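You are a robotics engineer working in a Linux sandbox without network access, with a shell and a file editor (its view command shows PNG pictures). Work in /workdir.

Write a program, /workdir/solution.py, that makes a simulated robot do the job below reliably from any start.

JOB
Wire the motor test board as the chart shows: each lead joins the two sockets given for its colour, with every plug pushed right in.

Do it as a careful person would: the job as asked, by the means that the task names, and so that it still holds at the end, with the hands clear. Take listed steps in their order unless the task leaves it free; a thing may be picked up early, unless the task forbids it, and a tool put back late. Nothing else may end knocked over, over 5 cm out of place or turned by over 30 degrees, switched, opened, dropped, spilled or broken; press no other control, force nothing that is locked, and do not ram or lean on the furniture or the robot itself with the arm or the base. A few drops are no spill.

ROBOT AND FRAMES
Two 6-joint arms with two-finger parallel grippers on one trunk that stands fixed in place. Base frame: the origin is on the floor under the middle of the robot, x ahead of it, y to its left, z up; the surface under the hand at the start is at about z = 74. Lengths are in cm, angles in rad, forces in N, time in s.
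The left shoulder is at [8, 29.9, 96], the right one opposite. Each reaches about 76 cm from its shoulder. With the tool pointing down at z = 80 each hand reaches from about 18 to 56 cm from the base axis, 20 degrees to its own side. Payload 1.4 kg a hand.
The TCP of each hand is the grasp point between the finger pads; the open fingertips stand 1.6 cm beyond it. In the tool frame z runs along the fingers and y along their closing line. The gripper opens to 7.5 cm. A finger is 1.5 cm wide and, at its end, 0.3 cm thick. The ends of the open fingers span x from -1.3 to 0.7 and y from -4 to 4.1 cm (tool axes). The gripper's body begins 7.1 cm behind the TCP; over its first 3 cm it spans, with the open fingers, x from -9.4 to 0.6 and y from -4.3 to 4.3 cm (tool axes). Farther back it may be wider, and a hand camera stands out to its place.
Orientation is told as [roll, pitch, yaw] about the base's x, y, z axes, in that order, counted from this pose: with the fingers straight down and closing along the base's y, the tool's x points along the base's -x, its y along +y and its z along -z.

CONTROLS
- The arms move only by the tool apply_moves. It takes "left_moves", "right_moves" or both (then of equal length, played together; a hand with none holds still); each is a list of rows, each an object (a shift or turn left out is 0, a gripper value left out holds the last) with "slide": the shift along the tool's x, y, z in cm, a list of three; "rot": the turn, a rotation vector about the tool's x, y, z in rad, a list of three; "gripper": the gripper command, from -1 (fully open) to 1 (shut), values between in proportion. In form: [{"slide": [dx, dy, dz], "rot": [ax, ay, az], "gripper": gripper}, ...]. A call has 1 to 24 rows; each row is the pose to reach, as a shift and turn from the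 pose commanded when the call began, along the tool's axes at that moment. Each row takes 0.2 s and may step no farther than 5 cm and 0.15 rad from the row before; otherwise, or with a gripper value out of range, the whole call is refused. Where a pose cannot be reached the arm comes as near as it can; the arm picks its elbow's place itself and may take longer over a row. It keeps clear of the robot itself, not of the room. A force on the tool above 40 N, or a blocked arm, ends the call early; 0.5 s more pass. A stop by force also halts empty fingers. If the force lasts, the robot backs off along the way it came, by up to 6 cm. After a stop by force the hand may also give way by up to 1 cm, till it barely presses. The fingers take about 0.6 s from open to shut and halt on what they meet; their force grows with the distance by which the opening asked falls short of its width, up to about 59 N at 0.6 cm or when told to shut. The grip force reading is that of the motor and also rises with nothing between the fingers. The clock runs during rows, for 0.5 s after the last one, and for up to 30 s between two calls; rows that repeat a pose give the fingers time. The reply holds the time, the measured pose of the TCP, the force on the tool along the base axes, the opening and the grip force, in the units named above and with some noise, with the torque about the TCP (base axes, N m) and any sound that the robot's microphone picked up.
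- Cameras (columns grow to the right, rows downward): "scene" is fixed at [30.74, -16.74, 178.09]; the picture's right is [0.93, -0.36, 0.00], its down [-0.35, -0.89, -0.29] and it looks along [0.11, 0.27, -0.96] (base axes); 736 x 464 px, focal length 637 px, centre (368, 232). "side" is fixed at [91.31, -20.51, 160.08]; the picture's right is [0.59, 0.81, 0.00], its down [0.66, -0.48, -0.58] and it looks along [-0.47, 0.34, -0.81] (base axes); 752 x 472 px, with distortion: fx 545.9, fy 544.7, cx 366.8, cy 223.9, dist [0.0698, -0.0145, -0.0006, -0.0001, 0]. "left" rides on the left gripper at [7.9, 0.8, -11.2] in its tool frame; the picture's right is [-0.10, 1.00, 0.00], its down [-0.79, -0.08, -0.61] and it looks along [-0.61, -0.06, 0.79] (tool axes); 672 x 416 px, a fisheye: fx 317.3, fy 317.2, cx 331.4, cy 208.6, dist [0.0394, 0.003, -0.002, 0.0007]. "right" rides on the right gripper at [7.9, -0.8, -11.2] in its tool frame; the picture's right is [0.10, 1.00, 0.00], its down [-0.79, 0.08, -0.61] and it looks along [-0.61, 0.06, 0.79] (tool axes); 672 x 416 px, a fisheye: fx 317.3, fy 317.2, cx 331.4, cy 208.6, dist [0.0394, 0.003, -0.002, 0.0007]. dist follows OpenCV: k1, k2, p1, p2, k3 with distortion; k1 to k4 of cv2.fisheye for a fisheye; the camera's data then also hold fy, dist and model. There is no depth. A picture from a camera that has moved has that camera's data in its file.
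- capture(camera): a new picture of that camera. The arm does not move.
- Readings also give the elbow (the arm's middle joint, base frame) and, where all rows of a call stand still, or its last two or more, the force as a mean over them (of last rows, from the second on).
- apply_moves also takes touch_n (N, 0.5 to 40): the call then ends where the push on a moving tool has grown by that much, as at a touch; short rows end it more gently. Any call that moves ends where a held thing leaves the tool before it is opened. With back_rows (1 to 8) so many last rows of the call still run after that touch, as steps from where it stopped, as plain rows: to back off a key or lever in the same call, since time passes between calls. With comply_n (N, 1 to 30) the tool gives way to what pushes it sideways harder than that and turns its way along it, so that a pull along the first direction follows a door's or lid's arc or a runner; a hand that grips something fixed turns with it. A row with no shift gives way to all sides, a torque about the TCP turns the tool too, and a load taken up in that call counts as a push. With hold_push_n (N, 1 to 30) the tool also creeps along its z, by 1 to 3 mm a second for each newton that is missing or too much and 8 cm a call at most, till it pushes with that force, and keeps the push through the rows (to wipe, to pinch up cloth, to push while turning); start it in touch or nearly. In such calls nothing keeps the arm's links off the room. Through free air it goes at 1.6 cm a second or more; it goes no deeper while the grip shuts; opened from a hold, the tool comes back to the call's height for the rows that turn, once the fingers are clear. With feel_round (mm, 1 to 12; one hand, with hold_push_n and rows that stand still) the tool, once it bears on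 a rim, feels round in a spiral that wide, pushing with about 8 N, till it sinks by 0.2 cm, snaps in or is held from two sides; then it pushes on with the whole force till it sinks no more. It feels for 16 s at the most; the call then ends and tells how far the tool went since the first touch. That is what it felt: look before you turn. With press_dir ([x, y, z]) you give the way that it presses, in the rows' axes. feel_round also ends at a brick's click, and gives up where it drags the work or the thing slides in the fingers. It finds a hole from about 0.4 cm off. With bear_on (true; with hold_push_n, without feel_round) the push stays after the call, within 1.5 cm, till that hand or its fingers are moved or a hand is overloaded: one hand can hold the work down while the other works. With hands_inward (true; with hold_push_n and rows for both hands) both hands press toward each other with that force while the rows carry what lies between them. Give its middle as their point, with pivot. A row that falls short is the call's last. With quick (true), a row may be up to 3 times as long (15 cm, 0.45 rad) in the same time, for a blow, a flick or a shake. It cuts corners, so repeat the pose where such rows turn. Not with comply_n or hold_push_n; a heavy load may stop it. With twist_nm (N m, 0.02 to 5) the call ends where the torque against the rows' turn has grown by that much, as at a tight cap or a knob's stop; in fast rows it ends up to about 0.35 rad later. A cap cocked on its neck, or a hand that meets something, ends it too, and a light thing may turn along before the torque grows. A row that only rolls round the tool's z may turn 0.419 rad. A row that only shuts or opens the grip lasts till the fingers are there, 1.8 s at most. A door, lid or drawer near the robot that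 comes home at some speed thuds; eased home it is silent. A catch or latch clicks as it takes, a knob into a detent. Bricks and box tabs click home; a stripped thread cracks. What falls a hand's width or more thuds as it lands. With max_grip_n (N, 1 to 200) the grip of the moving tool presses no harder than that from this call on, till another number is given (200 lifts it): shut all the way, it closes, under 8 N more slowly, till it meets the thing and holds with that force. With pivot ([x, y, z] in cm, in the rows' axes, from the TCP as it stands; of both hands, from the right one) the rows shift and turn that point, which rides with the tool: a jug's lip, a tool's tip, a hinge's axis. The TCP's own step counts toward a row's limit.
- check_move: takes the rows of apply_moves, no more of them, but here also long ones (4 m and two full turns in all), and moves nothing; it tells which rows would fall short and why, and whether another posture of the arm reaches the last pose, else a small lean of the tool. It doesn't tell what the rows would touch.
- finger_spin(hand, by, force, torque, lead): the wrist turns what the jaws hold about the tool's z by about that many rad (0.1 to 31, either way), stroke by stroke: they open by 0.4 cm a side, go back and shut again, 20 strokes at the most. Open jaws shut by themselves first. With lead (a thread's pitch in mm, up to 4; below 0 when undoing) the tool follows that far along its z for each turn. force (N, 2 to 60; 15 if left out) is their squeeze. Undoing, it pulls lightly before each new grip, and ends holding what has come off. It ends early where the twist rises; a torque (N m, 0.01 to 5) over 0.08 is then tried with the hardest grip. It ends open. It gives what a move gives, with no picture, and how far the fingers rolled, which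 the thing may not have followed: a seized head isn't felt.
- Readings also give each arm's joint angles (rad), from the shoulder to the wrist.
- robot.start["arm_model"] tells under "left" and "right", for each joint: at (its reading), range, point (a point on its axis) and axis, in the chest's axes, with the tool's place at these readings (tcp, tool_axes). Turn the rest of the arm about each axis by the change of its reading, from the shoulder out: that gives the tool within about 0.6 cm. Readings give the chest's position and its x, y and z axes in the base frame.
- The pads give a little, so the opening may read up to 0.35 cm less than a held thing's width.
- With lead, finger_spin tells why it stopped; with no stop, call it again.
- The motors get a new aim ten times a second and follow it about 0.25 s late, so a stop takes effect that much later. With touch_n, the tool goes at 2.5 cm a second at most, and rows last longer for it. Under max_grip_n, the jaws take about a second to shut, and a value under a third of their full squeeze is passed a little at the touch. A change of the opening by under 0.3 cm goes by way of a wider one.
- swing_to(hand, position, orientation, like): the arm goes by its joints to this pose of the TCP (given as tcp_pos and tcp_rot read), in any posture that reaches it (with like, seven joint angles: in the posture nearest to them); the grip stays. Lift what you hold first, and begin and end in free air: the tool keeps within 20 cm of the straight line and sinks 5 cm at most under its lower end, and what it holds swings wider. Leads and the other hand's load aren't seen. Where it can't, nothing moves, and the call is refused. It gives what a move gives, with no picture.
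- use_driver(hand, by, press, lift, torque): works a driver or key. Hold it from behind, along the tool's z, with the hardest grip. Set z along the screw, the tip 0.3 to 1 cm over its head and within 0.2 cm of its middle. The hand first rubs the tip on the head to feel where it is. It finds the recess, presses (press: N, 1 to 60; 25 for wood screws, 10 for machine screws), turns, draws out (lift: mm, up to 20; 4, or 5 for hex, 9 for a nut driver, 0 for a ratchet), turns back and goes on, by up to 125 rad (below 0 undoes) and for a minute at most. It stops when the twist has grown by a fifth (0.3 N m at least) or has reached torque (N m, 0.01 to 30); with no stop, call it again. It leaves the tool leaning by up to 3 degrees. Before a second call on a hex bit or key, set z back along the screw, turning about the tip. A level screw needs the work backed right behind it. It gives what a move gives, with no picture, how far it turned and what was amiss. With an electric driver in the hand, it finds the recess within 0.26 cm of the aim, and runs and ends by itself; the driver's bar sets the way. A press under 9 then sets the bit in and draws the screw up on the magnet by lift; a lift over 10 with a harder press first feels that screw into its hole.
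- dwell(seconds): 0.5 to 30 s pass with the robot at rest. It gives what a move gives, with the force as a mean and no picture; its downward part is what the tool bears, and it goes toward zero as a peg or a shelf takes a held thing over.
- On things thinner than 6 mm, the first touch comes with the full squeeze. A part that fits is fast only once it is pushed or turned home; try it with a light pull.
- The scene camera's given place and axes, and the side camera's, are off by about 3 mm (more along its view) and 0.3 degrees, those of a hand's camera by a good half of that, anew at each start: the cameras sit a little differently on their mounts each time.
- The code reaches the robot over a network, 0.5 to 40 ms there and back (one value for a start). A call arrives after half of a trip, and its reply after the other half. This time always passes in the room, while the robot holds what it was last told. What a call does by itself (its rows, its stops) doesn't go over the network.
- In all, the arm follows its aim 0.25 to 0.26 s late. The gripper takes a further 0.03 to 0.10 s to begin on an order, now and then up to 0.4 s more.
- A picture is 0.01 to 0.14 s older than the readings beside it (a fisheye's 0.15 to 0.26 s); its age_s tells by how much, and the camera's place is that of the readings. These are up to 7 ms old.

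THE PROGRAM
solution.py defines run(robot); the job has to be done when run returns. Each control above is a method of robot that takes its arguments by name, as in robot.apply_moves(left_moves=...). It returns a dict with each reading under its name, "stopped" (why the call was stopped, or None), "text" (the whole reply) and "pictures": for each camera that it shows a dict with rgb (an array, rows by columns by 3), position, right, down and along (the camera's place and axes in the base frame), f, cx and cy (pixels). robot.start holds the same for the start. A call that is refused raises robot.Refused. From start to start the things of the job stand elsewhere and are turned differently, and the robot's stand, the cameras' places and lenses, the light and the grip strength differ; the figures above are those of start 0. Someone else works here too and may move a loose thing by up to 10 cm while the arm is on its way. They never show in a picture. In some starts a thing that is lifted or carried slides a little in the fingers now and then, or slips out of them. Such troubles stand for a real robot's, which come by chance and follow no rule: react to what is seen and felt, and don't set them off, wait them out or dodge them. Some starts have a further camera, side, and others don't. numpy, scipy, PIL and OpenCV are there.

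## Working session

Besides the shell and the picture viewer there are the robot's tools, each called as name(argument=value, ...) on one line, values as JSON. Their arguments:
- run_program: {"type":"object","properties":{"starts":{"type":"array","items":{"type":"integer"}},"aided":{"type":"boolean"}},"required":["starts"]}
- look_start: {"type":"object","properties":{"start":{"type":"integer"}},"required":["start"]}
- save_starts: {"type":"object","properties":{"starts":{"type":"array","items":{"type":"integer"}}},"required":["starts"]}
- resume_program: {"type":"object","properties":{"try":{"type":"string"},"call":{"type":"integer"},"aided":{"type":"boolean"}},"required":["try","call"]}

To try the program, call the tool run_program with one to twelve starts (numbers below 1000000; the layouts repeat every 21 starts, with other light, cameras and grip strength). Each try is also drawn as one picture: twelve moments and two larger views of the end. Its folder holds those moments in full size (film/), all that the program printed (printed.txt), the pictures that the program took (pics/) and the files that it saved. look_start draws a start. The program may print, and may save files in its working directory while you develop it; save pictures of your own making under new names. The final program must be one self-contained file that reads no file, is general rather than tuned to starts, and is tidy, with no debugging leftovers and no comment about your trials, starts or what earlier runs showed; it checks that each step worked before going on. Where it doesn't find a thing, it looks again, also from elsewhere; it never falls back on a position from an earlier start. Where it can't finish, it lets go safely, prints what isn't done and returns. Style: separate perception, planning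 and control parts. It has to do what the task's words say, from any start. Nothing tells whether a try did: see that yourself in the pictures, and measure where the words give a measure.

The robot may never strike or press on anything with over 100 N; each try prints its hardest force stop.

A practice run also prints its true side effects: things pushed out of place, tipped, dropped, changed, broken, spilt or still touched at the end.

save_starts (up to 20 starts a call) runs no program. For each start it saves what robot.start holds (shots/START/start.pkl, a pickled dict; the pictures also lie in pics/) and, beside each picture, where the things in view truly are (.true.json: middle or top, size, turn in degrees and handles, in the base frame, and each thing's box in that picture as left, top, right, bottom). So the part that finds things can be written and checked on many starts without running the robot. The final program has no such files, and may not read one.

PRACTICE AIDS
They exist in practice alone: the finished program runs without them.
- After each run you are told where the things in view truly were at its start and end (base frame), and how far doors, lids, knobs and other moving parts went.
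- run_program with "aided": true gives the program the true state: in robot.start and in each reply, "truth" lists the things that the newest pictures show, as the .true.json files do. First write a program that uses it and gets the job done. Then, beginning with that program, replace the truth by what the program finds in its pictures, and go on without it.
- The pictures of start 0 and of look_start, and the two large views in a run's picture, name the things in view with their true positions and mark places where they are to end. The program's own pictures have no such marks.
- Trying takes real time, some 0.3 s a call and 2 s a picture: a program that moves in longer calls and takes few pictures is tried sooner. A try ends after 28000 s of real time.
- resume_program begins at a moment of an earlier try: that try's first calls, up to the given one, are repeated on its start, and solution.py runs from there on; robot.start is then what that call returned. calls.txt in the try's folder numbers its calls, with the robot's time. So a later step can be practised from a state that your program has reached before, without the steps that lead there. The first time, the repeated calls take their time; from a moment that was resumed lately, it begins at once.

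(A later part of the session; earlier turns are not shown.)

```bash
cd /workdir; cat src/30_kinematics.py src/40_planning.py
```

```text
# ----------------------------------------------------------------------------------------------
# The arms: kinematics and the error of their readings
# ----------------------------------------------------------------------------------------------

JOINTS = [0, 1, 3, 4, 5, 6]
HAND_BALLS = np.array([(-0.3, 0, 0.3, 2), (-1.5, 0, -2.8, 3), (-1.8, 2, -7.5, 3.4), (-1.8, -2, -7.5, 3.4),
                       (-6.8, 2, -7.5, 3.4), (-6.8, -2, -7.5, 3.4), (-4.4, 0, -13, 4), (3, 0, -12, 2),
                       (*CAMERA_IN_TOOL, 2.5)])
# How far each joint gives, in rad / N m: in all, and without its motor reading it.
JOINT_GIVE = 1 / np.array([330.0, 400.0, 380.0, 11.3, 11.3, 10.0])
UNREAD_GIVE = np.array([0, 0, 0, 1, 1, 1]) / 72.0


class Chain:
    """Forward and inverse kinematics of one arm, as its motors tell them."""

    def __init__(self, model, chest):
        self.rest = np.array(model["at"])[JOINTS]
        self.low, self.high = np.array(model["range"])[JOINTS].T
        self.points = chest.out(np.array(model["point"])[JOINTS])
        self.axes = unit(np.array(model["axis"])[JOINTS]) @ chest.R.T
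        self.tool = chest * Pose(model["tcp"], orthonormal(np.array(model["tool_axes"]).T))

    def frames(self, q):
        """The tool's pose, and a point and the axis of each joint."""
        R, t = np.eye(3), np.zeros(3)
        points, axes = np.empty((6, 3)), np.empty((6, 3))
        for j in range(6):
            points[j], axes[j] = R @ self.points[j] + t, R @ self.axes[j]
            step = turn(self.axes[j] * (q[j] - self.rest[j]))
            t = t + R @ (self.points[j] - step @ self.points[j])
            R = R @ step
        return Pose(t, R) * self.tool, points, axes

    def forward(self, q):
        return self.frames(q)[0]

    def jacobian(self, q, point=np.zeros(3)):
        """Of a point given in the tool frame."""
        tool, points, axes = self.frames(q)
        return np.vstack([cross(axes, tool.out(point) - points).T, axes.T])

    def inverse(self, goal, q, margin=0.0):
        """Joint angles near q that reach the goal, and by how much they miss it."""
        q, weight = np.array(q, float), np.array([1, 1, 1, 20, 20, 20])
        for _ in range(40):
            tool, points, axes = self.frames(q)
            error = np.r_[goal.p - tool.p, cv2.Rodrigues(goal.R @ tool.R.T)[0].ravel()] * weight
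            if norm(error) < 0.004:
                break
            J = np.vstack([cross(axes, tool.p - points).T, 20 * axes.T])
            step = np.linalg.solve(J.T @ J + 0.5 * np.eye(6), J.T @ error)
            new = np.clip(q + step * min(1, 0.5 / np.abs(step).max()),
                          self.low + margin, self.high - margin)
            if np.abs(new - q).max() < 1e-5:
                break
            q = new
        return q, norm(error)

    def posture(self, goal, margin=0.08):
        """Elbow-up joint angles for the goal, clear of the joints' ends, or None."""
        wrist = goal.out([-4.4, 0, -18]) - self.points[0]
        for bends in ((0.6, 1.5, 0.6), (0.0, 2.5, -0.4)):
            q = np.array([np.arctan2(wrist[1], wrist[0]) * self.axes[0, 2], *bends, 1.57, 0.0])
            tool, _, axes = self.frames(q)
            q[5] = np.clip(turn_of(goal.R @ tool.R.T) @ axes[5], -1.9, 1.9)
            q, miss = self.inverse(goal, q, margin)
            if miss < 0.05 and q[2] > 0.35:
                return q
        return None

    def skeleton(self, q):
        """Balls (centres, radii) that hold the arm and its hand."""
        tool, points, _ = self.frames(q)
        links = [a + (b - a) * t for a, b in ((points[1], points[2]), (points[2], points[3]))
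                 for t in (0.25, 0.5, 0.75, 1.0)]
        return (np.vstack([links, points[4], tool.out(HAND_BALLS[:, :3])]),
                np.r_[[4.5] * 7, 5.4, 5.7, HAND_BALLS[:, 3]])


class Calibration:
    """Learns from looks at the board where a tool truly is for given motor readings."""

    NOISE = np.array([0.15] * 3 + [0.006] * 3)

    def __init__(self, chain):
        self.chain = chain
        self.spread = np.r_[[0.01] * 3, [0.04] * 3, [0.01] * 2, [0.03] * 3, [0.5] * 3, [0.5] * 3,
                            [0.01] * 3]
        self.normal = np.diag(self.spread ** -2.0)
        self.evidence = np.zeros(len(self.spread))
        self.weights = np.zeros(len(self.spread))
        self.latest = None

    def _basis(self, q):
        """Tool twists of joint offsets, of sag under gravity, and of base and tool offsets."""
        tool, points, axes = self.chain.frames(q)
        J = np.vstack([cross(axes, tool.p - points).T, axes.T])
        lever = cross(tool.out([-4.0, 0, -10.0]) - points, -UP)
        load = np.einsum("ij,ij->i", lever, axes) / np.array([1, 40, 30, 12, 8, 2])
        offsets = np.zeros((6, 9))
        offsets[:3, :3], offsets[:3, 3:6], offsets[3:, 6:] = np.eye(3), tool.R, tool.R
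        return np.hstack([J, (J * load)[:, 1:], offsets])

    def add(self, q, twist):
        A = self._basis(q)
        self.normal += A.T @ (A / self.NOISE[:, None] ** 2)
        self.evidence += A.T @ (twist / self.NOISE ** 2)
        self.weights = np.linalg.solve(self.normal, self.evidence)
        self.latest = (np.array(q), twist - A @ self.weights)

    def twist(self, q):
        """From the pose as read to the true one; the latest look counts fully near its posture."""
        twist = self._basis(q) @ self.weights
        if self.latest is not None:
            twist = twist + self.latest[1] * np.exp(-(norm(q - self.latest[0]) / 0.6) ** 2)
        return twist


# ----------------------------------------------------------------------------------------------
# Planning: poses
# ----------------------------------------------------------------------------------------------

LEAN = 30 * DEG  # of the hand along a lying plug
GRIP_BACK, GRIP_RISE = 0.75, 1.1  # of the TCP, from the middle of the plug
OPENING = 2.5
LOOK_RISES = (4.5, 14.0)  # of the hand over its grasp, for a last look
STATION = np.array([-7.0, 0, 4.0])  # of the pin's tip from its socket, while the plug is measured


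@dataclass(frozen=True)
class Grasp:
    """The hand leans back over the cable, with its camera on the side of the pin. It may be swung
    off the plug's line, heeled over to one side, opened less, or kept high enough to pass over
    another cable."""
    lean: float = LEAN
    swing: float = 0.0
    heel: float = 0.0
    narrow: bool = False
    high: bool = False

    @property
    def opening(self):
        return OPENING - 0.5 * self.narrow + 0.7 * abs(self.swing)

    @property
    def awkwardness(self):
        return ((self.swing / 0.4) ** 2 + (self.heel / 0.25) ** 2 + abs(self.lean - LEAN) / 0.15
                + 0.6 * self.narrow + 1.0 * self.high)

    def pose(self, plug):
        axis = turn(self.swing * UP) @ plug.axis
        up = turn(self.heel * axis) @ unit(UP - axis * axis[2])
        R = tool_axes(axis * np.sin(self.lean) - up * np.cos(self.lean), axis)
        pose = Pose(plug.centre - GRIP_BACK * plug.axis + GRIP_RISE * up, R)
        tips = pose.out([finger_points(self.opening, side)[:4] for side in (1, -1)])
        lowest = max(plug.centre[2] - BODY_WIDTH / 2 + 0.1, BENCH_Z + 0.5 * self.high)
        return pose.shifted(max(0.0, lowest - tips[..., 2].min()) * UP)

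    def crowding(self, pose, balls):
        """How far any of these balls comes too near the space over which the fingers close."""
        x, y, z = pose.into(balls[:, :3]).T
        low, high, thick = (np.interp(z, FINGER_CUTS[::-1, 0], FINGER_CUTS[::-1, k]) for k in (1, 2, 3))
        outside = np.c_[z - FINGER_CUTS[0, 0], 0.75 * (low - x), x - high, np.abs(y) - self.opening / 2 - thick]
        return (balls[:, 3] + 0.12 - norm(np.maximum(outside, 0))).max(initial=0.0)


GRASPS = [Grasp(*np.array(angles) * DEG, narrow, high) for *angles, narrow, high in itertools.product(
    (30, 26), (0, 10, -10, 20, -20, 30, -30), (0, 8, -8, 16, -16), (False, True), (False, True))]


def well_held(colour):
    """A plug as the plainest grasp holds it, in the tool frame."""
    plug = Plug(colour, LYING_Z * UP, AHEAD)
    return plug.seen_from(Grasp().pose(plug))


def holding_pose(held, tip, yaw, dip=np.pi / 2):
    """The tool's pose in which the held plug has its tip at a point and dips under the level by this
    much, while the hand's camera faces this way."""
    axis = -heading(yaw) * np.cos(dip) - UP * np.sin(dip)
    R = tool_axes(axis, heading(yaw + np.pi / 2)) @ tool_axes(held.axis, LEFT).T
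    return Pose(tip - R @ held.tip, R)


def look_pose(eye, target, above, aside=0.0):
    """The tool's pose with its camera at a point, seeing the target this far above the middle of its
    picture, and turned this far to the left of it."""
    sight = unit(target - eye)
    ahead = turn(aside * UP) @ unit(sight * (1, 1, 0))
    lean = CAMERA_DIP + above - np.arcsin(-sight[2])
    R = tool_axes(ahead * np.sin(lean) - UP * np.cos(lean), -ahead * np.cos(lean) - UP * np.sin(lean))
    return Pose(eye - R @ CAMERA_IN_TOOL, R)


def cable_needed(a, b):
    """About how much cable it takes to join two plugs without a sharp bend."""
    return norm((a.tail - 2.0 * a.axis) - (b.tail - 2.0 * b.axis)) + 4.0


@dataclass
class Stop:
    """A true pose of a tool, and the joints' readings there."""
    pose: Pose
    q: np.ndarray

    def towards(self, other, part):
        return Stop(self.pose.moved(part * self.pose.twist_to(other.pose)), self.q + part * (other.q - self.q))


def paced(ways, stride, swing=0.125):
    """Ways of equal length in steps of at most a stride, a swing and a joint's pace; gentle at the
    ends."""
    def effort(a, b):
        twist = a.pose.twist_to(b.pose)
        return max(norm(twist[:3]) / stride, norm(twist[3:]) / swing, np.abs(a.q - b.q).max() / 0.2, 1e-6)
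    total = np.r_[0, np.cumsum(np.max([list(map(effort, way, way[1:])) for way in ways.values()], axis=0))]
    steps = np.r_[0.5, np.ones(int(total[-1])), 0.5]
    marks = np.interp(np.cumsum(steps)[:-1] / steps.sum() * total[-1], total, np.arange(len(total)))
    return {hand: [way[int(at)].towards(way[int(at) + 1], at % 1) for at in marks] + way[-1:]
            for hand, way in ways.items()}


# ----------------------------------------------------------------------------------------------
# Planning: room, routes and the order of the work
# ----------------------------------------------------------------------------------------------

class Planner:
    """Knows the board and what stands in it, and plans for both arms."""

    def __init__(self, arms, board):
        self.arms, self.board = arms, board
        self.seated = {}  # the colour in each filled socket
        self.leads = {}  # those last seen on the bench, by colour

    @property
    def yaw(self):
        return turn_of(self.board.R)[2]

    def socket(self, index):
        return self.board.out(SOCKETS[index])

    def standing(self, colour, index):
        """A plug as it stands in a socket."""
        return Plug(colour, self.socket(index) + BODY_LENGTH / 2 * UP, -UP)

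    def room(self, pose, opening, held=None):
        """The least distance of a hand and its plug from the board, the plugs in it and the bench."""
        points = pose.out(np.vstack([hand_points(opening)] + ([held.tip] if held else [])))
        solids = BOARD_SOLIDS + tuple((SOCKETS[i] - (0.8, 0.8, 0), SOCKETS[i] + (0.8, 0.8, 5)) for i in self.seated)
        low, high = np.array(solids).transpose(1, 0, 2)
        fingertips = norm(points - pose.p) < 4.5
        return min(box_distance(self.board.into(points)[:, None], low, high).min(),
                   (points[:, 2] - BENCH_Z + 2.0 * fingertips).min())

    def stop(self, hand, pose, margin=0.05):
        """The stop at a pose, or None if that is out of reach."""
        arm = self.arms[hand]
        q = arm.chain.posture(pose, 0.0)
        if q is None:
            return None
        q, miss = arm.chain.inverse(arm.as_read(pose, q), q, margin)
        return Stop(pose, q) if miss < 0.05 else None

    def here(self, hand):
        return Stop(self.arms[hand].pose, self.arms[hand].q)

    def apart(self, stops):
        """The gap between the two arms."""
        (a, ra), (b, rb) = (self.arms[hand].chain.skeleton(stops[hand].q) for hand in HANDS)
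        return (norm(a[:, None] - b) - ra[:, None] - rb).min()

    def clear_of(self, hand, stop, others, gap=2.0):
        return all(self.apart({hand: stop, OTHER[hand]: other}) > gap for other in others)

    def cable_used(self, stops):
        """The most cable that a held plug needs to the other end of its lead, where that is fast."""
        held = [arm.held.carried_by(stops[hand].pose) for hand, arm in self.arms.items() if arm.held]
        ends = held + [self.standing(colour, index) for index, colour in self.seated.items()]
        return max((cable_needed(a, b) for a in held for b in ends if a is not b and a.colour == b.colour),
                   default=0.0)

    def route(self, hand, goal, bulge):
        """Stops on a way that keeps clear of the board. The TCP goes straight, or over a hump, while
        the tool turns as the joints would; the way may bulge to the hand's own side."""
        arm, start, best = self.arms[hand], self.here(hand), None

        def room(stop):
            return self.room(stop.pose, min(arm.opening, OPENING + 0.5), arm.held)
        need = min(2.0, room(start), room(goal)) - 0.2
        s = np.linspace(0, 1, 25)
        joints = start.q + s[:, None] * (goal.q - start.q)
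        first, last = (turn_of(stop.pose.R @ arm.chain.forward(stop.q).R.T) for stop in (start, goal))
        turns = [turn(first + t * (last - first)) @ arm.chain.forward(q).R for t, q in zip(s, joints)]
        for hump in (0, 3 * UP, 6 * UP - 2 * AHEAD, 10 * UP - 4 * AHEAD):
            line = (start.pose.p + s[:, None] * (goal.pose.p - start.pose.p)
                    + np.sin(np.pi * s)[:, None] * (hump + bulge * SIDE[hand] * LEFT))
            stops = []
            for p, R, q in zip(line, turns, joints):
                q, miss = arm.chain.inverse(arm.as_read(Pose(p, R), q), q, 0.04)
                stops.append(Stop(Pose(p, R) if miss < 0.05 else arm.as_true(arm.chain.forward(q), q), q))
            stops[0], stops[-1] = start, goal
            least = min(map(room, stops))
            if best is None or least > best[0]:
                best = least, stops
            if least >= need:
                break
        return best[1]

    def journey(self, goals, stride):
        """For each hand, a stop a row to its goal. They go round or wait for each other, to keep the
        arms apart and the cable slack. None if that can't be had."""
        starts = {hand: self.here(hand) for hand in HANDS}
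        ends = (starts, {**starts, **goals})
        gap = min(2.0, *map(self.apart, ends)) - 1.0
        cable = max(CABLE_LENGTH - 1.0, *map(self.cable_used, ends)) + 0.5
        for bulge in (0, 2.5, 5, 8):
            routes = {hand: self.route(hand, goals[hand], bulge) if hand in goals else [starts[hand]] * 25
                      for hand in HANDS}
            for wait, late in ((0, None), *itertools.product((5, 12, 24), HANDS)):
                ways = {hand: route[:1] * wait + route if hand == late else route + route[-1:] * wait
                        for hand, route in routes.items()}
                moments = (dict(zip(ways, stops)) for stops in zip(*ways.values()))
                if all(self.apart(stops) >= gap and self.cable_used(stops) <= cable for stops in moments):
                    return paced({hand: ways[hand] for hand in goals}, stride)
        return None

    def survey(self, hand, lean=0.0, out=0.0):
        """High over the leads, looking at them and at the board; farther back as the hand leans."""
        for back, height in itertools.product((29, 27, 25, 22, 19), (33, 30, 27)):
            eye = self.board.out((-back, SIDE[hand] * (15 + out), height))
            stop = self.stop(hand, look_pose(eye, eye + self.board.R @ (1, 0, -1), 45 * DEG - CAMERA_DIP + lean))
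            if stop:
                return stop
        return self.aside(hand)

    def aside(self, hand):
        return self.stop(hand, Pose((33, SIDE[hand] * 40, 97), TOOL_DOWN))

    def watch(self, hand, target, holder):
        """From beside a held plug, clear of the stops of the arm that holds it."""
        for distance, rise, swing in itertools.product((24, 27, 30, 33), (28, 20, 36), (0, 10, -10, 20, 30)):
            way = turn(SIDE[hand] * swing * DEG * UP) @ self.board.R @ (SIDE[hand] * LEFT)
            eye = target + distance * (way * np.cos(rise * DEG) + UP * np.sin(rise * DEG))
            stop = self.stop(hand, look_pose(eye, target, 17 * DEG, -SIDE[hand] * 13 * DEG))
            if (stop and self.room(stop.pose, OPENING, self.arms[hand].held) > 2.0
                    and self.clear_of(hand, stop, holder, 2.0)):
                return stop
        return None

    def approach(self, hand, held, index):
        """How a plug is brought to a socket: the way the hand faces, and the stops of both hands
        while it is measured. None if that can't be done."""
        for yaw in self.yaw - SIDE[hand] * np.array([0, 10, -10, 20, 30, 40]) * DEG:
            station = self.socket(index) + self.board.R @ STATION
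            before = self.stop(hand, holding_pose(held, station, yaw))
            home = self.stop(hand, holding_pose(held, self.socket(index) - PIN_LENGTH * UP, yaw), 0.2)
            if before and home and self.room(home.pose, OPENING) > 0:
                watch = self.watch(OTHER[hand], station, (before, home))
                if watch:
                    return yaw, {hand: before, OTHER[hand]: watch}
        return None

    def grasp(self, hand, plug):
        """The best grasp that has room and is in reach, and what speaks against it; or None."""
        balls = np.vstack([np.zeros((0, 4))] + [lead.balls() for colour, lead in self.leads.items()
                                                if colour != plug.colour])
        options = []
        for grasp in GRASPS:
            pose = grasp.pose(plug)
            room = self.room(pose, grasp.opening)
            if room > -0.1:
                options.append((grasp.awkwardness + 5 * max(0, 0.6 - room) + 8 * grasp.crowding(pose, balls),
                                grasp, pose))
        for cost, grasp, pose in sorted(options, key=lambda option: option[0]):
            if self.stop(hand, pose) and self.stop(hand, pose.shifted(LOOK_RISES[0] * UP)):
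                return grasp, cost
        return None, np.inf

    def next_picks(self, setbacks):
        """Which hand takes which plug next: both of a lead that lies free, the nearer to the board the
        better; else one plug, by which a lead is to be drawn out and laid on top."""
        options = []
        for colour, lead in self.leads.items():
            covered = sum(lead.lies_under(other) for other in self.leads.values() if other is not lead)
            costs = {(hand, i): self.grasp(hand, plug)[1] for hand in HANDS for i, plug in enumerate(lead.plugs)}
            late = 3.0 * setbacks[colour] - 0.3 * self.board.into(lead.line)[:, 0].mean()
            if len(lead.plugs) == 2:
                options.append((late + 40 * covered + costs["left", 0] + costs["right", 1],
                                dict(zip(HANDS, lead.plugs))))
            if covered or len(lead.plugs) < 2 or np.isinf(costs["left", 0] + costs["right", 1]):
                options += [(late + 25 + cost + 0.3 * lead.pull_to_free(i, self.leads.values()), {hand: lead.plugs[i]})
                            for (hand, i), cost in costs.items()]
        cost, picks = min(options, key=lambda option: option[0], default=(np.inf, None))
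        return picks if np.isfinite(cost) else None

    def laying(self, hand, aside, height, dips):
        """A stop with the held plug's tip over the bench before the board, pointing outward."""
        held = self.arms[hand].held
        for back, dip, swing in itertools.product((14, 17, 11, 20), dips, (0, 15, -15, 30)):
            tip = self.board.out((-back, SIDE[hand] * aside, height - PANEL_HEIGHT))
            stop = self.stop(hand, holding_pose(held, tip, self.yaw - SIDE[hand] * (90 - swing) * DEG, dip * DEG))
            if stop and self.room(stop.pose, OPENING, held) > 0.2:
                return stop
        return None

    def make_way(self, hand, others):
        """A stop clear of these stops of the other arm. A hand with a plug tips outward with it."""
        arm = self.arms[hand]
        if arm.held:
            plug = arm.held.carried_by(arm.pose)
            yaw = np.arctan2(-arm.pose.R[0, 1], arm.pose.R[1, 1])
            options = (self.stop(hand, holding_pose(
                arm.held, np.r_[plug.tip[:2], BENCH_Z + 2.5] + inward * dip * heading(yaw) - back * AHEAD, yaw, dip))
                for inward, dip, back in itertools.product((2.5, -6), np.array([35, 50, 65]) * DEG, (0, 3)))
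        else:
            options = (self.survey(hand, out=out) for out in (0, 8, 16, 24))
        if self.clear_of(hand, self.here(hand), others, 5.0 if arm.held and plug.axis[2] > -0.3 else 2.0):
            return self.here(hand)
        return next((stop for stop in options if stop and self.room(stop.pose, OPENING, arm.held) > 1.0
                     and self.clear_of(hand, stop, others, 3.0)), None)
```

```bash
cd /workdir; cat src/50_control.py
```

```text
# ----------------------------------------------------------------------------------------------
# Control
# ----------------------------------------------------------------------------------------------

MAX_ROWS = 24


class Trouble(Exception):
    """A step didn't work; the message says what was seen or felt."""


class Arm:
    """The state of one arm: what it reads, what it was told, where it truly is and what it holds."""

    def __init__(self, hand, start):
        chest = Pose(start["chest position"], orthonormal(np.array(start["chest axes"]).T))
        self.hand = hand
        self.chain = Chain(start["arm_model"][hand], chest)
        self.calibration = Calibration(self.chain)
        self.update(start)
        self.command = self.read
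        self.mount = self.read.inv() * View(start["pictures"][hand]).pose
        self.held = None  # a plug, in the tool frame

    def update(self, reply):
        def reading(name):
            return np.array(reply[f"{self.hand}_{name}"], float)
        self.read = Pose(reading("tcp_pos"),
                         Rotation.from_euler("xyz", reading("tcp_rot")).as_matrix() @ TOOL_DOWN)
        self.joint_angles = reading("joint angles")
        self.q = self.joint_angles[JOINTS]
        self.opening = float(reading("opening"))
        self.force = reading("mean force" if f"{self.hand}_mean force" in reply else "force")
        self.torque = reading("wrist_torque")

    @property
    def pose(self):
        return self.as_true(self.read, self.q)

    def as_true(self, read, q):
        return read.moved(self.calibration.twist(q))

    def as_read(self, pose, q):
        return pose.moved(-self.calibration.twist(q))

    def felt_at(self, point):
        """The force on a point under the TCP. The torque tells its sideways part a second time."""
        x, y, z = self.read.R @ point / 100
        down = self.force[2]
        return (self.force + ((self.torque[1] + x * down) / z, (y * down - self.torque[0]) / z, down)) / 2

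    def pose_bearing(self, point):
        """The tool's true pose while a force on a point of it bends the wrist."""
        J = self.chain.jacobian(self.q, point)
        return self.pose.moved(self.chain.jacobian(self.q) @ (UNREAD_GIVE * (self.felt_at(point) @ J[:3]) / 100))

    def pressing_on(self, point, twist, force):
        """The command under which a point of the tool goes on by a twist and pushes harder by a force."""
        J = self.chain.jacobian(self.q, point)
        q, _ = self.chain.inverse(self.command, self.q)
        step = np.linalg.solve(J, twist) + JOINT_GIVE * (force @ J[:3]) / 100
        return self.command.moved(self.chain.forward(q).twist_to(self.chain.forward(q + step)))


def steps_between(a, b, stride, swing=0.13):
    """Poses from a (left out) to b that lie no more than a stride and a swing apart."""
    twist = a.twist_to(b)
    n = int(max(norm(twist[:3]) / stride, norm(twist[3:]) / swing)) + 1
    return [a.moved(twist * (i + 1) / n) for i in range(n)]


class Rig:
    """Both arms and the cameras."""

    def __init__(self, robot):
        self.robot = robot
        self.arms = {hand: Arm(hand, robot.start) for hand in HANDS}

    def _note(self, reply):
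        for arm in self.arms.values():
            arm.update(reply)

    def play(self, tracks, grips=None, rest=0):
        """Command the hands through poses, a row each; returns what was heard on the way."""
        grips, heard = grips or {}, ""
        tracks = {hand: list(tracks.get(hand, [])) or [self.arms[hand].command]
                  for hand in HANDS if hand in tracks or hand in grips}
        for hand, track in tracks.items():
            track[:1] = steps_between(self.arms[hand].command, track[0], 4.0, 0.14)
        length = max(map(len, tracks.values())) + rest
        for first in range(0, length, MAX_ROWS):
            rows = range(first, min(first + MAX_ROWS, length))
            parts = {hand: [track[min(i, len(track) - 1)] for i in rows] for hand, track in tracks.items()}
            reply = self.robot.apply_moves(**{f"{hand}_moves": self._rows(hand, part, grips.get(hand))
                                              for hand, part in parts.items()})
            heard += str(reply.get("heard", ""))
            self._note(reply)
            if reply["stopped"] or "out of reach" in reply["text"]:
                for hand in parts:
                    self.anchor(hand)
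                raise Trouble(f"a move ended early ({reply['stopped'] or 'a pose was out of reach'})")
            for hand, part in parts.items():
                self.arms[hand].command = part[-1]
        return heard

    def _rows(self, hand, poses, opening):
        origin, rows = self.arms[hand].command.inv(), []
        for pose in poses:
            step = origin * pose
            rows.append({"slide": step.p.tolist(), "rot": turn_of(step.R).tolist()})
            if opening is not None:
                rows[-1]["gripper"] = float(np.clip(1 - 2 * opening / FULL_OPENING, -1, 1))
        return rows

    def follow(self, ways, grips=None, rest=2):
        """Go through stops, a row each."""
        self.play({hand: [self.arms[hand].as_read(stop.pose, stop.q) for stop in way]
                   for hand, way in ways.items()}, grips, rest)

    def anchor(self, hand):
        """Rows count from a command that isn't told; a swing to where the hand is makes it known."""
        arm = self.arms[hand]
        arm.command = arm.read
        try:
            self._note(self.robot.swing_to(
                hand=hand, position=arm.read.p.tolist(), like=arm.joint_angles.tolist(),
                orientation=Rotation.from_matrix(arm.read.R @ TOOL_DOWN).as_euler("xyz").tolist()))
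        except self.robot.Refused:
            self._note(self.robot.dwell(seconds=0.5))

    def nudge(self, hand, goal, stride=1.5, rest=1, opening=None):
        """A short straight move by as much as the tool truly lacks to the goal."""
        arm = self.arms[hand]
        command = arm.command.moved(arm.read.twist_to(arm.as_read(goal, arm.q)))
        self.play({hand: steps_between(arm.command, command, stride)}, {hand: opening}, rest)

    def shift(self, hand, by, stride=1.5, rest=1):
        command = self.arms[hand].command
        self.play({hand: steps_between(command, command.shifted(by), stride)}, rest=rest)

    def aim(self, hand, point, target, within, tries=5):
        """Shift the tool till a point of it is at the target; the joints stick, so it takes tries."""
        arm = self.arms[hand]
        for _ in range(tries):
            lack = target - arm.pose.out(point)
            if norm(lack * (1, 1, 0.5)) < within:
                break
            self.shift(hand, lack * (1.0 if norm(lack) > 0.4 else 0.8))

    def push(self, hand, point, twist, force):
        """Let a point of the tool go on by a twist and push harder by a force."""
        arm = self.arms[hand]
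        return self.play({hand: steps_between(arm.command, arm.pressing_on(point, twist, force), 0.7)}, rest=2)

    def drive(self, hand, point, axes, rise, harder):
        """One step up or down of a point that runs in a guide: the tool is turned back to these axes
        and gives way to the side load."""
        arm = self.arms[hand]
        twist = np.r_[rise * UP, 0.5 * turn_of(axes @ arm.pose_bearing(point).R.T)]
        return self.push(hand, point, twist,
                         0.7 * np.clip(arm.felt_at(point), -4, 4) * (1, 1, 0) + np.sign(rise) * harder * UP)

    def ease(self, hand, point):
        """Take the load off a point of the tool that is held fast."""
        arm = self.arms[hand]
        for share in (0.75, 0.7, 0.6):
            load = arm.felt_at(point) - UP
            if norm(load) < 2.5:
                break
            self.push(hand, point, np.zeros(6), share * load)

    def stir(self, hand, radius):
        """Move the tool round in a level spiral that widens to a radius, and back."""
        command, turns = self.arms[hand].command, np.arange(1, 22) / 7
        return self.play({hand: [command.shifted(radius * min(t / 2, 1) * heading(2 * np.pi * t)) for t in turns]
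                          + [command]}, rest=2)

    def grip(self, hand, opening):
        self.play({}, {hand: opening}, rest=1)

    def picture(self, camera):
        """A new view; that of a hand is placed where the hand is thought to be, with both hands
        marked as being in the way."""
        view = View(self.robot.capture(camera=camera)["pictures"][camera])
        if camera in self.arms:
            arm = self.arms[camera]
            arm.read = view.pose * arm.mount.inv()
            view = view.at(arm.pose * arm.mount)
        return view

    def hide_hands(self, view, camera, margin=3):
        """The view with the hands marked as being in the way."""
        view = view.at(view.pose)
        view.hidden = np.zeros_like(view.hidden)
        for hand, arm in self.arms.items():
            for piece in hand_pieces(arm.opening)[:-1 if hand == camera else None]:
                view.hide(arm.pose.out(piece), margin)
        return view
```

```bash
cd /workdir; cat src/60_skills.py src/70_job.py src/90_dev.py
```

```text
# ----------------------------------------------------------------------------------------------
# Control: what the hands can do with a plug
# ----------------------------------------------------------------------------------------------

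HOME_FORCE, MOST_FORCE = 11.5, 19.0  # on a plug that has snapped in, and on one that hasn't


class Skills:
    """Each of these checks its own result, and raises Trouble where that isn't right."""

    def __init__(self, rig, board_eye, board):
        self.rig, self.arms, self.board_eye = rig, rig.arms, board_eye
        self.lead_eye = LeadEye(board)
        self.planner = Planner(self.arms, board)
        self.yaws = {}  # the way the hand faced at each socket that it filled
        self.in_socket = {}  # for a hand whose plug may stick in a socket, which one

    def look(self, hand):
        """A view from a hand, and whether the board in it told where that hand is."""
        arm, view = self.arms[hand], self.rig.hide_hands(self.rig.picture(hand), hand)
        for doubt in (1.2, 3.0) if arm.calibration.latest else (3.0, 5.0):
            fixed = self.board_eye.fix(view, self.planner.board, doubt)
            if fixed:
                arm.calibration.add(arm.q, arm.read.twist_to(fixed.pose * arm.mount.inv()))
                break
        note_look(self, hand, view, fixed)  #DEV
        return fixed or view, fixed is not None

    def travel(self, goals, grips=None, stride=3.5):
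        ways = self.planner.journey(goals, stride) if all(goals.values()) else None
        if not ways:
            raise Trouble("there is no free way for the hands")
        self.rig.follow(ways, grips)
        for hand, arm in self.arms.items():
            if arm.held and arm.opening < 0.2:
                raise Trouble(f"the {hand} hand has lost the {arm.held.colour} plug")

    def survey(self, lean, out=0.0):
        """A look at the bench from both hands."""
        self.travel({hand: self.planner.survey(hand, lean, out) for hand in HANDS}, {hand: OPENING for hand in HANDS})
        return [self.look(hand) for hand in HANDS]

    def grasp_of(self, hand, plug):
        grasp, _ = self.planner.grasp(hand, plug)
        if not grasp:
            raise Trouble(f"the {hand} hand has no room to take the {plug.colour} plug")
        return grasp

    def come_over(self, hand, plug):
        """Bring a hand over a lying plug; returns the plug as it is seen from there."""
        planner = self.planner
        for _ in range(4):
            grasp = self.grasp_of(hand, plug)
            low, *stops = (planner.stop(hand, grasp.pose(plug).shifted(rise * UP)) for rise in (0, *LOOK_RISES))
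            stops = [stop for stop in stops if stop]
            for stop in stops:
                self.travel({hand: stop, OTHER[hand]: planner.make_way(OTHER[hand], [low, stops[0], stop])},
                            {hand: grasp.opening})
                view, fixed = self.look(hand)
                found = self.lead_eye.find_again(view, plug)
                if found and fixed:
                    break
            if not found:
                break
            before, plug = plug, found
            if norm(plug.centre - before.centre) < 1.5 and plug.axis @ before.axis > np.cos(14 * DEG):
                return plug
            if norm(plug.centre - before.centre) > 3.0 and not self.arms[OTHER[hand]].held:
                break
        raise Trouble(f"the {plug.colour} plug isn't where it was")

    def close_on(self, hand, plug):
        arm = self.arms[hand]
        self.rig.grip(hand, 0)
        held = plug.seen_from(arm.pose)
        note("held", opening=arm.opening, centre=held.centre, axis=held.axis)  #DEV
        if 0.85 < arm.opening < 1.35:
            arm.held = Plug(plug.colour, held.centre * (1, 0, 1), unit(held.axis * (1, 0, 1)))
        return arm.held

    def pick(self, hand, plug):
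        """Take a plug from the bench."""
        arm, rig = self.arms[hand], self.rig
        for _ in range(2):
            plug = self.come_over(hand, plug)
            grasp = self.grasp_of(hand, plug)
            pose = grasp.pose(plug)
            rig.nudge(hand, pose.shifted(1.6 * UP), stride=2.0, opening=grasp.opening)
            rig.aim(hand, np.zeros(3), pose.p + 1.6 * UP, 0.15, 2)
            rig.aim(hand, np.zeros(3), pose.p, 0.12, 2)
            note("grasp", grasp=grasp, error=pose.twist_to(arm.pose))  #DEV
            if self.close_on(hand, plug):
                rig.shift(hand, 2.5 * UP - 0.7 * plug.axis)
                if arm.opening > 0.85:
                    return
            print(f"the {hand} fingers closed to {arm.opening:.1f} cm, which isn't a plug's width")
            rig.grip(hand, grasp.opening)
            arm.held = None
            rig.shift(hand, 3 * UP)
        raise Trouble(f"the {hand} hand got no hold of the {plug.colour} plug")

    def measure(self, hand):
        """Find how the plug sits in the fingers, by the cameras of both hands."""
        arm = self.arms[hand]
        views = {camera: self.look(camera)[0] for camera in HANDS}
        views[hand].hidden = np.zeros_like(views[hand].hidden)
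        views[OTHER[hand]] = self.rig.hide_hands(views[OTHER[hand]], OTHER[hand], 1)
        plug = max((fit_outline(list(views.values()), arm.held, arm.pose, spread)
                    for spread in ((0.3, 0.15, 0.3, 0.1, 0.01), (0.6, 0.15, 0.5, 0.22, 0.01))),
                   key=lambda plug: plug.score)
        note_held(self, hand, plug, views)  #DEV
        if plug.score < 0.25:
            raise Trouble(f"the {plug.colour} plug can't be made out in the {hand} hand")
        arm.held = plug.seen_from(arm.pose)

    def approach(self, hand, held, index):
        approach = self.planner.approach(hand, held, index)
        if not approach:
            raise Trouble(f"the {hand} hand can't bring the {held.colour} plug to {SOCKET_NAMES[index]}")
        return approach

    def hover(self, hand, index, yaw):
        """Set the pin's tip just over a socket, by eye."""
        arm, rig, socket = self.arms[hand], self.rig, self.planner.socket(index)
        rig.nudge(hand, holding_pose(arm.held, socket + 2.0 * UP, yaw), stride=2.0, rest=2)
        self.look(hand)
        rig.nudge(hand, holding_pose(arm.held, socket + 0.7 * UP, yaw))
        for _ in range(3):
            rig.aim(hand, arm.held.tip, socket + 0.7 * UP, 0.1, 3)
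            self.look(hand)
            note_tip(self, hand, index)  #DEV
            if norm((arm.pose.out(arm.held.tip) - socket)[:2]) < 0.2:
                break
        rig.aim(hand, arm.held.tip, socket + 0.2 * UP, 0.09, 4)
        note_tip(self, hand, index)  #DEV

    def press(self, hand, index):
        """Push the plug in by steps, upright and free of side load; whether it snapped home."""
        arm, heard, stirs = self.arms[hand], "", 0
        upright, tip, socket = arm.pose.R, arm.held.tip, self.planner.socket(index)
        self.in_socket[hand] = index
        self.rig.shift(hand, -0.6 * UP, stride=0.3, rest=2)
        for _ in range(22):
            force, depth = arm.felt_at(tip)[2], (socket - arm.pose_bearing(tip).out(tip))[2]
            note_push(self, hand, index, upright, heard)  #DEV
            on_rim = force > 2.5 and depth < 0.3
            if force > (HOME_FORCE if "snap" in heard else MOST_FORCE) or (force > 7 and depth < 0.45):
                break
            if not stirs and "snap" not in heard and (on_rim or force > HOME_FORCE + 2.5):
                heard, stirs = heard + self.rig.stir(hand, 0.45 if on_rim else 0.25), 1
            else:
                heard += self.rig.drive(hand, tip, upright, -0.2, 0.7 + 0.08 * force)
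        self.rig.ease(hand, tip)
        note_push(self, hand, index, upright, heard)  #DEV
        return "snap" in heard

    def pull(self, hand):
        """Draw the held plug straight out of its socket."""
        arm, socket = self.arms[hand], self.planner.socket(self.in_socket[hand])
        upright, tip = arm.pose.R, arm.held.tip
        for _ in range(20):
            note_push(self, hand, self.in_socket[hand], upright, "")  #DEV
            if (arm.pose_bearing(tip).out(tip) - socket)[2] > 0.3:
                del self.in_socket[hand]
                return self.rig.shift(hand, 1.5 * UP)
            if arm.felt_at(tip)[2] < -MOST_FORCE:
                break
            self.rig.drive(hand, tip, upright, 0.35, 1.2)
        self.rig.ease(hand, tip)
        raise Trouble(f"the {arm.held.colour} plug doesn't come out of its socket")

    def leave(self, hand):
        """Let go of a plug that stands in a socket, and draw back."""
        arm, index = self.arms[hand], self.in_socket.pop(hand)
        self.planner.seated[index], arm.held = arm.held.colour, None
        self.rig.grip(hand, OPENING)
        self.rig.shift(hand, -7 * heading(self.yaws[index]) + 2 * UP, stride=2.0, rest=2)

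    def plug_in(self, hand, index):
        """Put the held plug in a socket, right home, and let go."""
        arm = self.arms[hand]
        for _ in range(3):
            self.travel(self.approach(hand, arm.held, index)[1], stride=2.5)
            self.measure(hand)
            self.yaws[index], _ = self.approach(hand, arm.held, index)
            self.hover(hand, index, self.yaws[index])
            if self.press(hand, index):
                self.leave(hand)
                note_seat(self, hand, index, self.look(hand)[0])  #DEV
                return
            print(f"the {arm.held.colour} plug didn't snap into {SOCKET_NAMES[index]}")
            self.pull(hand)
        raise Trouble(f"the {arm.held.colour} plug won't go into {SOCKET_NAMES[index]}")

    def unplug(self, hand, index):
        """Take hold of a plug in a socket and draw it out."""
        arm, rig, planner = self.arms[hand], self.rig, self.planner
        plug, held = planner.standing(planner.seated[index], index), well_held(planner.seated[index])
        self.yaws[index], stops = self.approach(hand, held, index)
        self.travel(stops, {hand: OPENING}, stride=2.5)
        self.look(hand)
        pose, back = holding_pose(held, plug.tip + 0.15 * UP, self.yaws[index]), -heading(self.yaws[index])
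        rig.nudge(hand, pose.shifted(3.5 * back + 1.0 * UP), stride=2.0, rest=2)
        self.look(hand)
        rig.nudge(hand, pose.shifted(2.0 * back + 0.2 * UP))
        rig.aim(hand, np.zeros(3), pose.p, 0.12, 3)
        if not self.close_on(hand, plug):
            rig.grip(hand, OPENING)
            rig.shift(hand, 7 * back + 2 * UP, stride=2.0)
            raise Trouble(f"the {hand} hand got no hold of the plug in {SOCKET_NAMES[index]}")
        self.in_socket[hand] = index
        del planner.seated[index]
        self.pull(hand)

    def lay_down(self):
        """Lay the lead that the hands hold on the bench, along the board. Held by one end, it is
        first lifted till it hangs free."""
        planner, hands = self.planner, [hand for hand in HANDS if self.arms[hand].held]
        if len(hands) == 1:
            hand, = hands
            low = planner.laying(hand, 21, 3.0, (15, 30))
            high = next(filter(None, (planner.laying(hand, aside, height, (0, -25, 20))
                                      for height in (31, 27, 22) for aside in (2, 8, 14))), None)
            way = planner.make_way(OTHER[hand], [stop for stop in (low, high) if stop])
            self.travel({hand: high, OTHER[hand]: way}, stride=2.0)
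            note_lay(self)  #DEV
        for height in (3.0, 0.6):
            self.travel({hand: planner.laying(hand, 21, height, (15, 30, 45)[len(hands) - 1:]) for hand in hands},
                        stride=2.0)
        for hand in hands:
            self.arms[hand].held = None
        self.rig.play({}, {hand: OPENING for hand in hands}, rest=2)
        self.rig.play({hand: [self.arms[hand].command.shifted(rise * UP) for rise in (2, 4, 6)] for hand in hands})


# ----------------------------------------------------------------------------------------------
# The job
# ----------------------------------------------------------------------------------------------

CHART = {"red": (0, 2), "yellow": (1, 4), "green": (5, 8), "blue": (6, 9), "black": (3, 7)}
SURVEY_LEANS = (-7 * DEG, 14 * DEG)
MOST_SETBACKS = 14


class Job:
    def __init__(self, robot):
        self.rig = Rig(robot)
        self.arms = self.rig.arms
        self.skills = self.planner = None
        self.chart = CHART  # for each colour its two sockets, the left one first
        self.setbacks = Counter()
        self.colour = None  # of the lead in work

    def find_board(self):
        """Find the board with the fixed cameras; the hands' cameras have to bear that out."""
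        eye, pictures = BoardEye(), self.rig.robot.start["pictures"]
        fixed = [camera for camera in pictures if camera not in HANDS]
        views = [View(pictures[camera]) for camera in fixed]
        for hand in HANDS:
            self.rig.anchor(hand)
        for attempt in range(4):
            self.skills = Skills(self.rig, eye, eye.agree(views))
            self.planner = self.skills.planner
            note("board", board=self.planner.board.p)  #DEV
            looks = self.skills.survey(SURVEY_LEANS[1], 5.0 * attempt)
            if any(placed for _, placed in looks):
                return
            views = [view for view, _ in looks] + [self.rig.picture(camera) for camera in fixed]
        raise Trouble("the board wasn't found")

    def unwired(self):
        seated = self.planner.seated if self.planner else {}
        return [colour for colour in COLOURS if list(seated.values()).count(colour) < 2]

    def find_leads(self):
        """Find the leads that are still to be wired; look from elsewhere while one is missing."""
        evidences = []
        for out in (0.0, 9.0, -4.0):
            for lean in SURVEY_LEANS:
                evidences += [Evidence(view, 40) for view, _ in self.skills.survey(lean, out)]
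            leads = {colour: self.skills.lead_eye.find(evidences, colour) for colour in self.unwired()}
            if all(lead and len(lead.plugs) == 2 for lead in leads.values()):
                break
        self.planner.leads = {colour: lead for colour, lead in leads.items() if lead}

    def wire_next(self):
        self.find_leads()
        picks = self.planner.next_picks(self.setbacks)
        if not picks:
            raise Trouble("no lead was found that a hand can take")
        note("next", picks={hand: plug.colour for hand, plug in picks.items()})  #DEV
        for hand, plug in picks.items():
            self.colour = plug.colour
            self.skills.pick(hand, plug)
        if len(picks) == 1:
            self.setbacks[self.colour] += 1
            return self.skills.lay_down()
        for hand, index in zip(HANDS, self.chart[self.colour]):
            self.skills.plug_in(hand, index)

    def clear_up(self):
        """After a setback: get the lead in work back on the bench, and both hands empty."""
        skills, seated = self.skills, self.planner.seated
        for hand, arm in self.arms.items():
            if arm.opening < 0.2 and hand in skills.in_socket:
                skills.leave(hand)
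            elif arm.opening < 0.2:
                arm.held = None
            elif hand in skills.in_socket:
                skills.pull(hand)
        for colour in self.unwired():
            for hand, index in zip(HANDS, self.chart[colour]):
                if index in seated:
                    skills.unplug(hand, index)
        if any(arm.held for arm in self.arms.values()):
            skills.lay_down()

    def do(self):
        if not self.planner:  #DEV
            self.find_board()
        while self.unwired() and sum(self.setbacks.values()) < MOST_SETBACKS:
            checkpoint(self)  #DEV
            try:
                self.clear_up()
                self.wire_next()
            except Trouble as trouble:
                print(f"Setback: {trouble}")
                note("TROUBLE", what=trouble)  #DEV
                self.setbacks[self.colour] += 1
        self.skills.survey(SURVEY_LEANS[1])


def run(robot):
    Job(robot).do()


# ---- development layer
import os, pickle, time, traceback, glob, json
np.set_printoptions(precision=2, suppress=True, linewidth=200)
class D:
    calls = 0; truth = []; t = 0; log = []; t0 = time.time(); pic = {}; robot = None
class Spy:
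    def __init__(s, robot): s.r = robot; s.start = robot.start; s.Refused = robot.Refused; D.truth = robot.start.get('truth', [])
    def __getattr__(s, name):
        def f(**kw):
            r = getattr(s.r, name)(**kw); D.calls += 1; D.t = r.get('time', D.t); D.truth = r.get('truth', D.truth)
            if name == 'capture': D.pic[kw['camera']] = D.calls
            extra = [l for l in r['text'].split('\n') if l and not l.startswith(('left_', 'right_', 'time', 'chest', 'left joints a', 'right joints a', 'taken', 'heard: snap'))]
            if name != 'capture' and (extra or r.get('stopped')): print('   !', D.calls, name, r.get('stopped'), extra, file=LOGF)
            D.log.append(('call', D.calls, name, kw, {k: v for k, v in r.items() if k not in ('pictures', 'text')}))
            return r
        return f
def fmt(v): return str(np.round(v, 2)) if isinstance(v, (np.ndarray, float)) else str(v)
LOGF = open('notes.txt', 'a', buffering=1) if os.path.basename(os.getcwd())[:3].isdigit() else None
def note(kind, **kw):
    print(f'[{D.calls} t{D.t:.0f} r{time.time()-D.t0:.0f}]', kind, *[f'{k}={fmt(v)}' for k, v in kw.items()], file=LOGF)
def true_plug(colour, near):
    ts = [t for t in D.truth if t['name'] == colour + ' plug']
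    return min(ts, key=lambda t: norm(np.array(t['centre']) - near)) if ts else None
def note_look(job, hand, view, fixed):
    arm = job.arms[hand]; v = fixed or view
    D.log.append(('look', D.calls, hand, (v.pose.p, v.pose.R), fixed is not None, {h: (a.pose.p, a.pose.R, a.opening, a.held and (a.held.colour, a.held.centre, a.held.axis), a.q, a.read.p, a.read.R) for h, a in job.arms.items()}, dict(job.planner.seated), (job.planner.board.p, job.planner.board.R), D.truth))
    if fixed:
        tw = (view.pose * arm.mount.inv()).twist_to(fixed.pose * arm.mount.inv())
        if norm(tw[:3]) > 0.4 or fixed.dev[2].sum() < 10: note('look ' + hand, n=int(fixed.dev[2].sum()), d=tw[:3], a=np.degrees(tw[3:]))
    else: note('look ' + hand + ' NOFIX')
def note_plugs(kind, plugs):
    out = []
    for p in plugs:
        t = true_plug(p.colour, p.centre)
        if p.score > 0.25: out.append(f"{p.centre.round(1)}h{np.degrees(np.arctan2(p.axis[1], p.axis[0])):.0f} s{p.score:.2f}" + (f" e{(p.centre + .4 * p.axis - t['centre']).round(1)}" if t else ''))
    note(kind + ' ' + (plugs[0].colour if plugs else '-') + ' ' + ' | '.join(out))
def note_held(job, hand, plug, views):
    arm = job.arms[hand]; h = plug.seen_from(arm.pose); t = true_plug(plug.colour, plug.centre)
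    D.log.append(('held', D.calls, hand, dict(D.pic), (h.centre, h.axis)))
    note('inhand ' + hand, s=plug.score, parts=plug.parts, dtip=h.tip - arm.held.tip, tip=h.tip, pitch=float(np.degrees(np.arctan2(h.axis[2], h.axis[0]))), tilt=float(np.degrees(np.arccos(-plug.axis[2]))), truth=t and (plug.centre + .4 * plug.axis - t['centre'], t['tilt']))
def note_tip(job, hand, index):
    arm = job.arms[hand]; s = job.planner.socket(index); col = arm.held.colour if arm.held else job.planner.seated.get(index); t = col and true_plug(col, s)
    note(f'tip {index}', est=arm.pose.out(arm.held.tip) - s if arm.held else None, truth=t and (t['centre'], t['tilt']))
def note_push(job, hand, index, upright, heard):
    arm = job.arms[hand]; s = job.planner.socket(index); t = true_plug(arm.held.colour, s); tip = arm.held.tip; pose = arm.pose_bearing(tip)
    note('push', F=arm.force.round(1), felt=arm.felt_at(tip).round(1), tip=pose.out(tip) - s, rot=np.degrees(turn_of(pose.R @ upright.T)).round(1), heard=heard, truth=t and (t['centre'], t['tilt']))
def note_seat(job, hand, index, view):
    plug = job.planner.standing(job.planner.seated[index], index); tool = Pose(plug.centre, tool_axes(heading(job.yaws[index]), UP))
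    p = fit_outline([view], plug.seen_from(tool), tool, (0.3, 0.1, 0.02, 0.01, 0.02)); t = true_plug(plug.colour, plug.centre)
    note(f'SEAT {index} {plug.colour}', s=p.score, d=p.centre - plug.centre, truth=t and (t['centre'], t['tilt']))
def note_lay(job): job.rig.picture('scene'); job.rig.picture('side')
def checkpoint(job):
    robot = job.rig.robot; job.rig.robot = None; s = job.skills; eyes = s.board_eye, s.lead_eye; s.board_eye = s.lead_eye = None
    import cloudless
    cloudless.dump((D.calls, D.t, job), f'ck_{D.calls}.pkl')
    job.rig.robot = robot; s.board_eye, s.lead_eye = eyes; note('checkpoint'); save_log()
def save_log(): pickle.dump(D.log, open('log.pkl', 'wb'))
_run = run
def run(robot):
    import sys; sys.path.insert(0, '/workdir'); import cloudless
    spy = Spy(robot)
    try:
        if robot.start.get('time', 1) > 0 or 'time' not in robot.start:
            D.calls, D.t, job = cloudless.load(open('/workdir/resume.txt').read().strip(), globals())
            job.rig.robot = spy; job.skills.board_eye, job.skills.lead_eye = BoardEye(), LeadEye(job.planner.board); job.do()
        elif os.path.exists('/workdir/mode.txt'): exec(open('/workdir/mode.txt').read(), dict(globals(), spy=spy))
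        else: _run(spy)
    except Exception: traceback.print_exc(file=sys.stdout)
    finally: note('end'); save_log()
```

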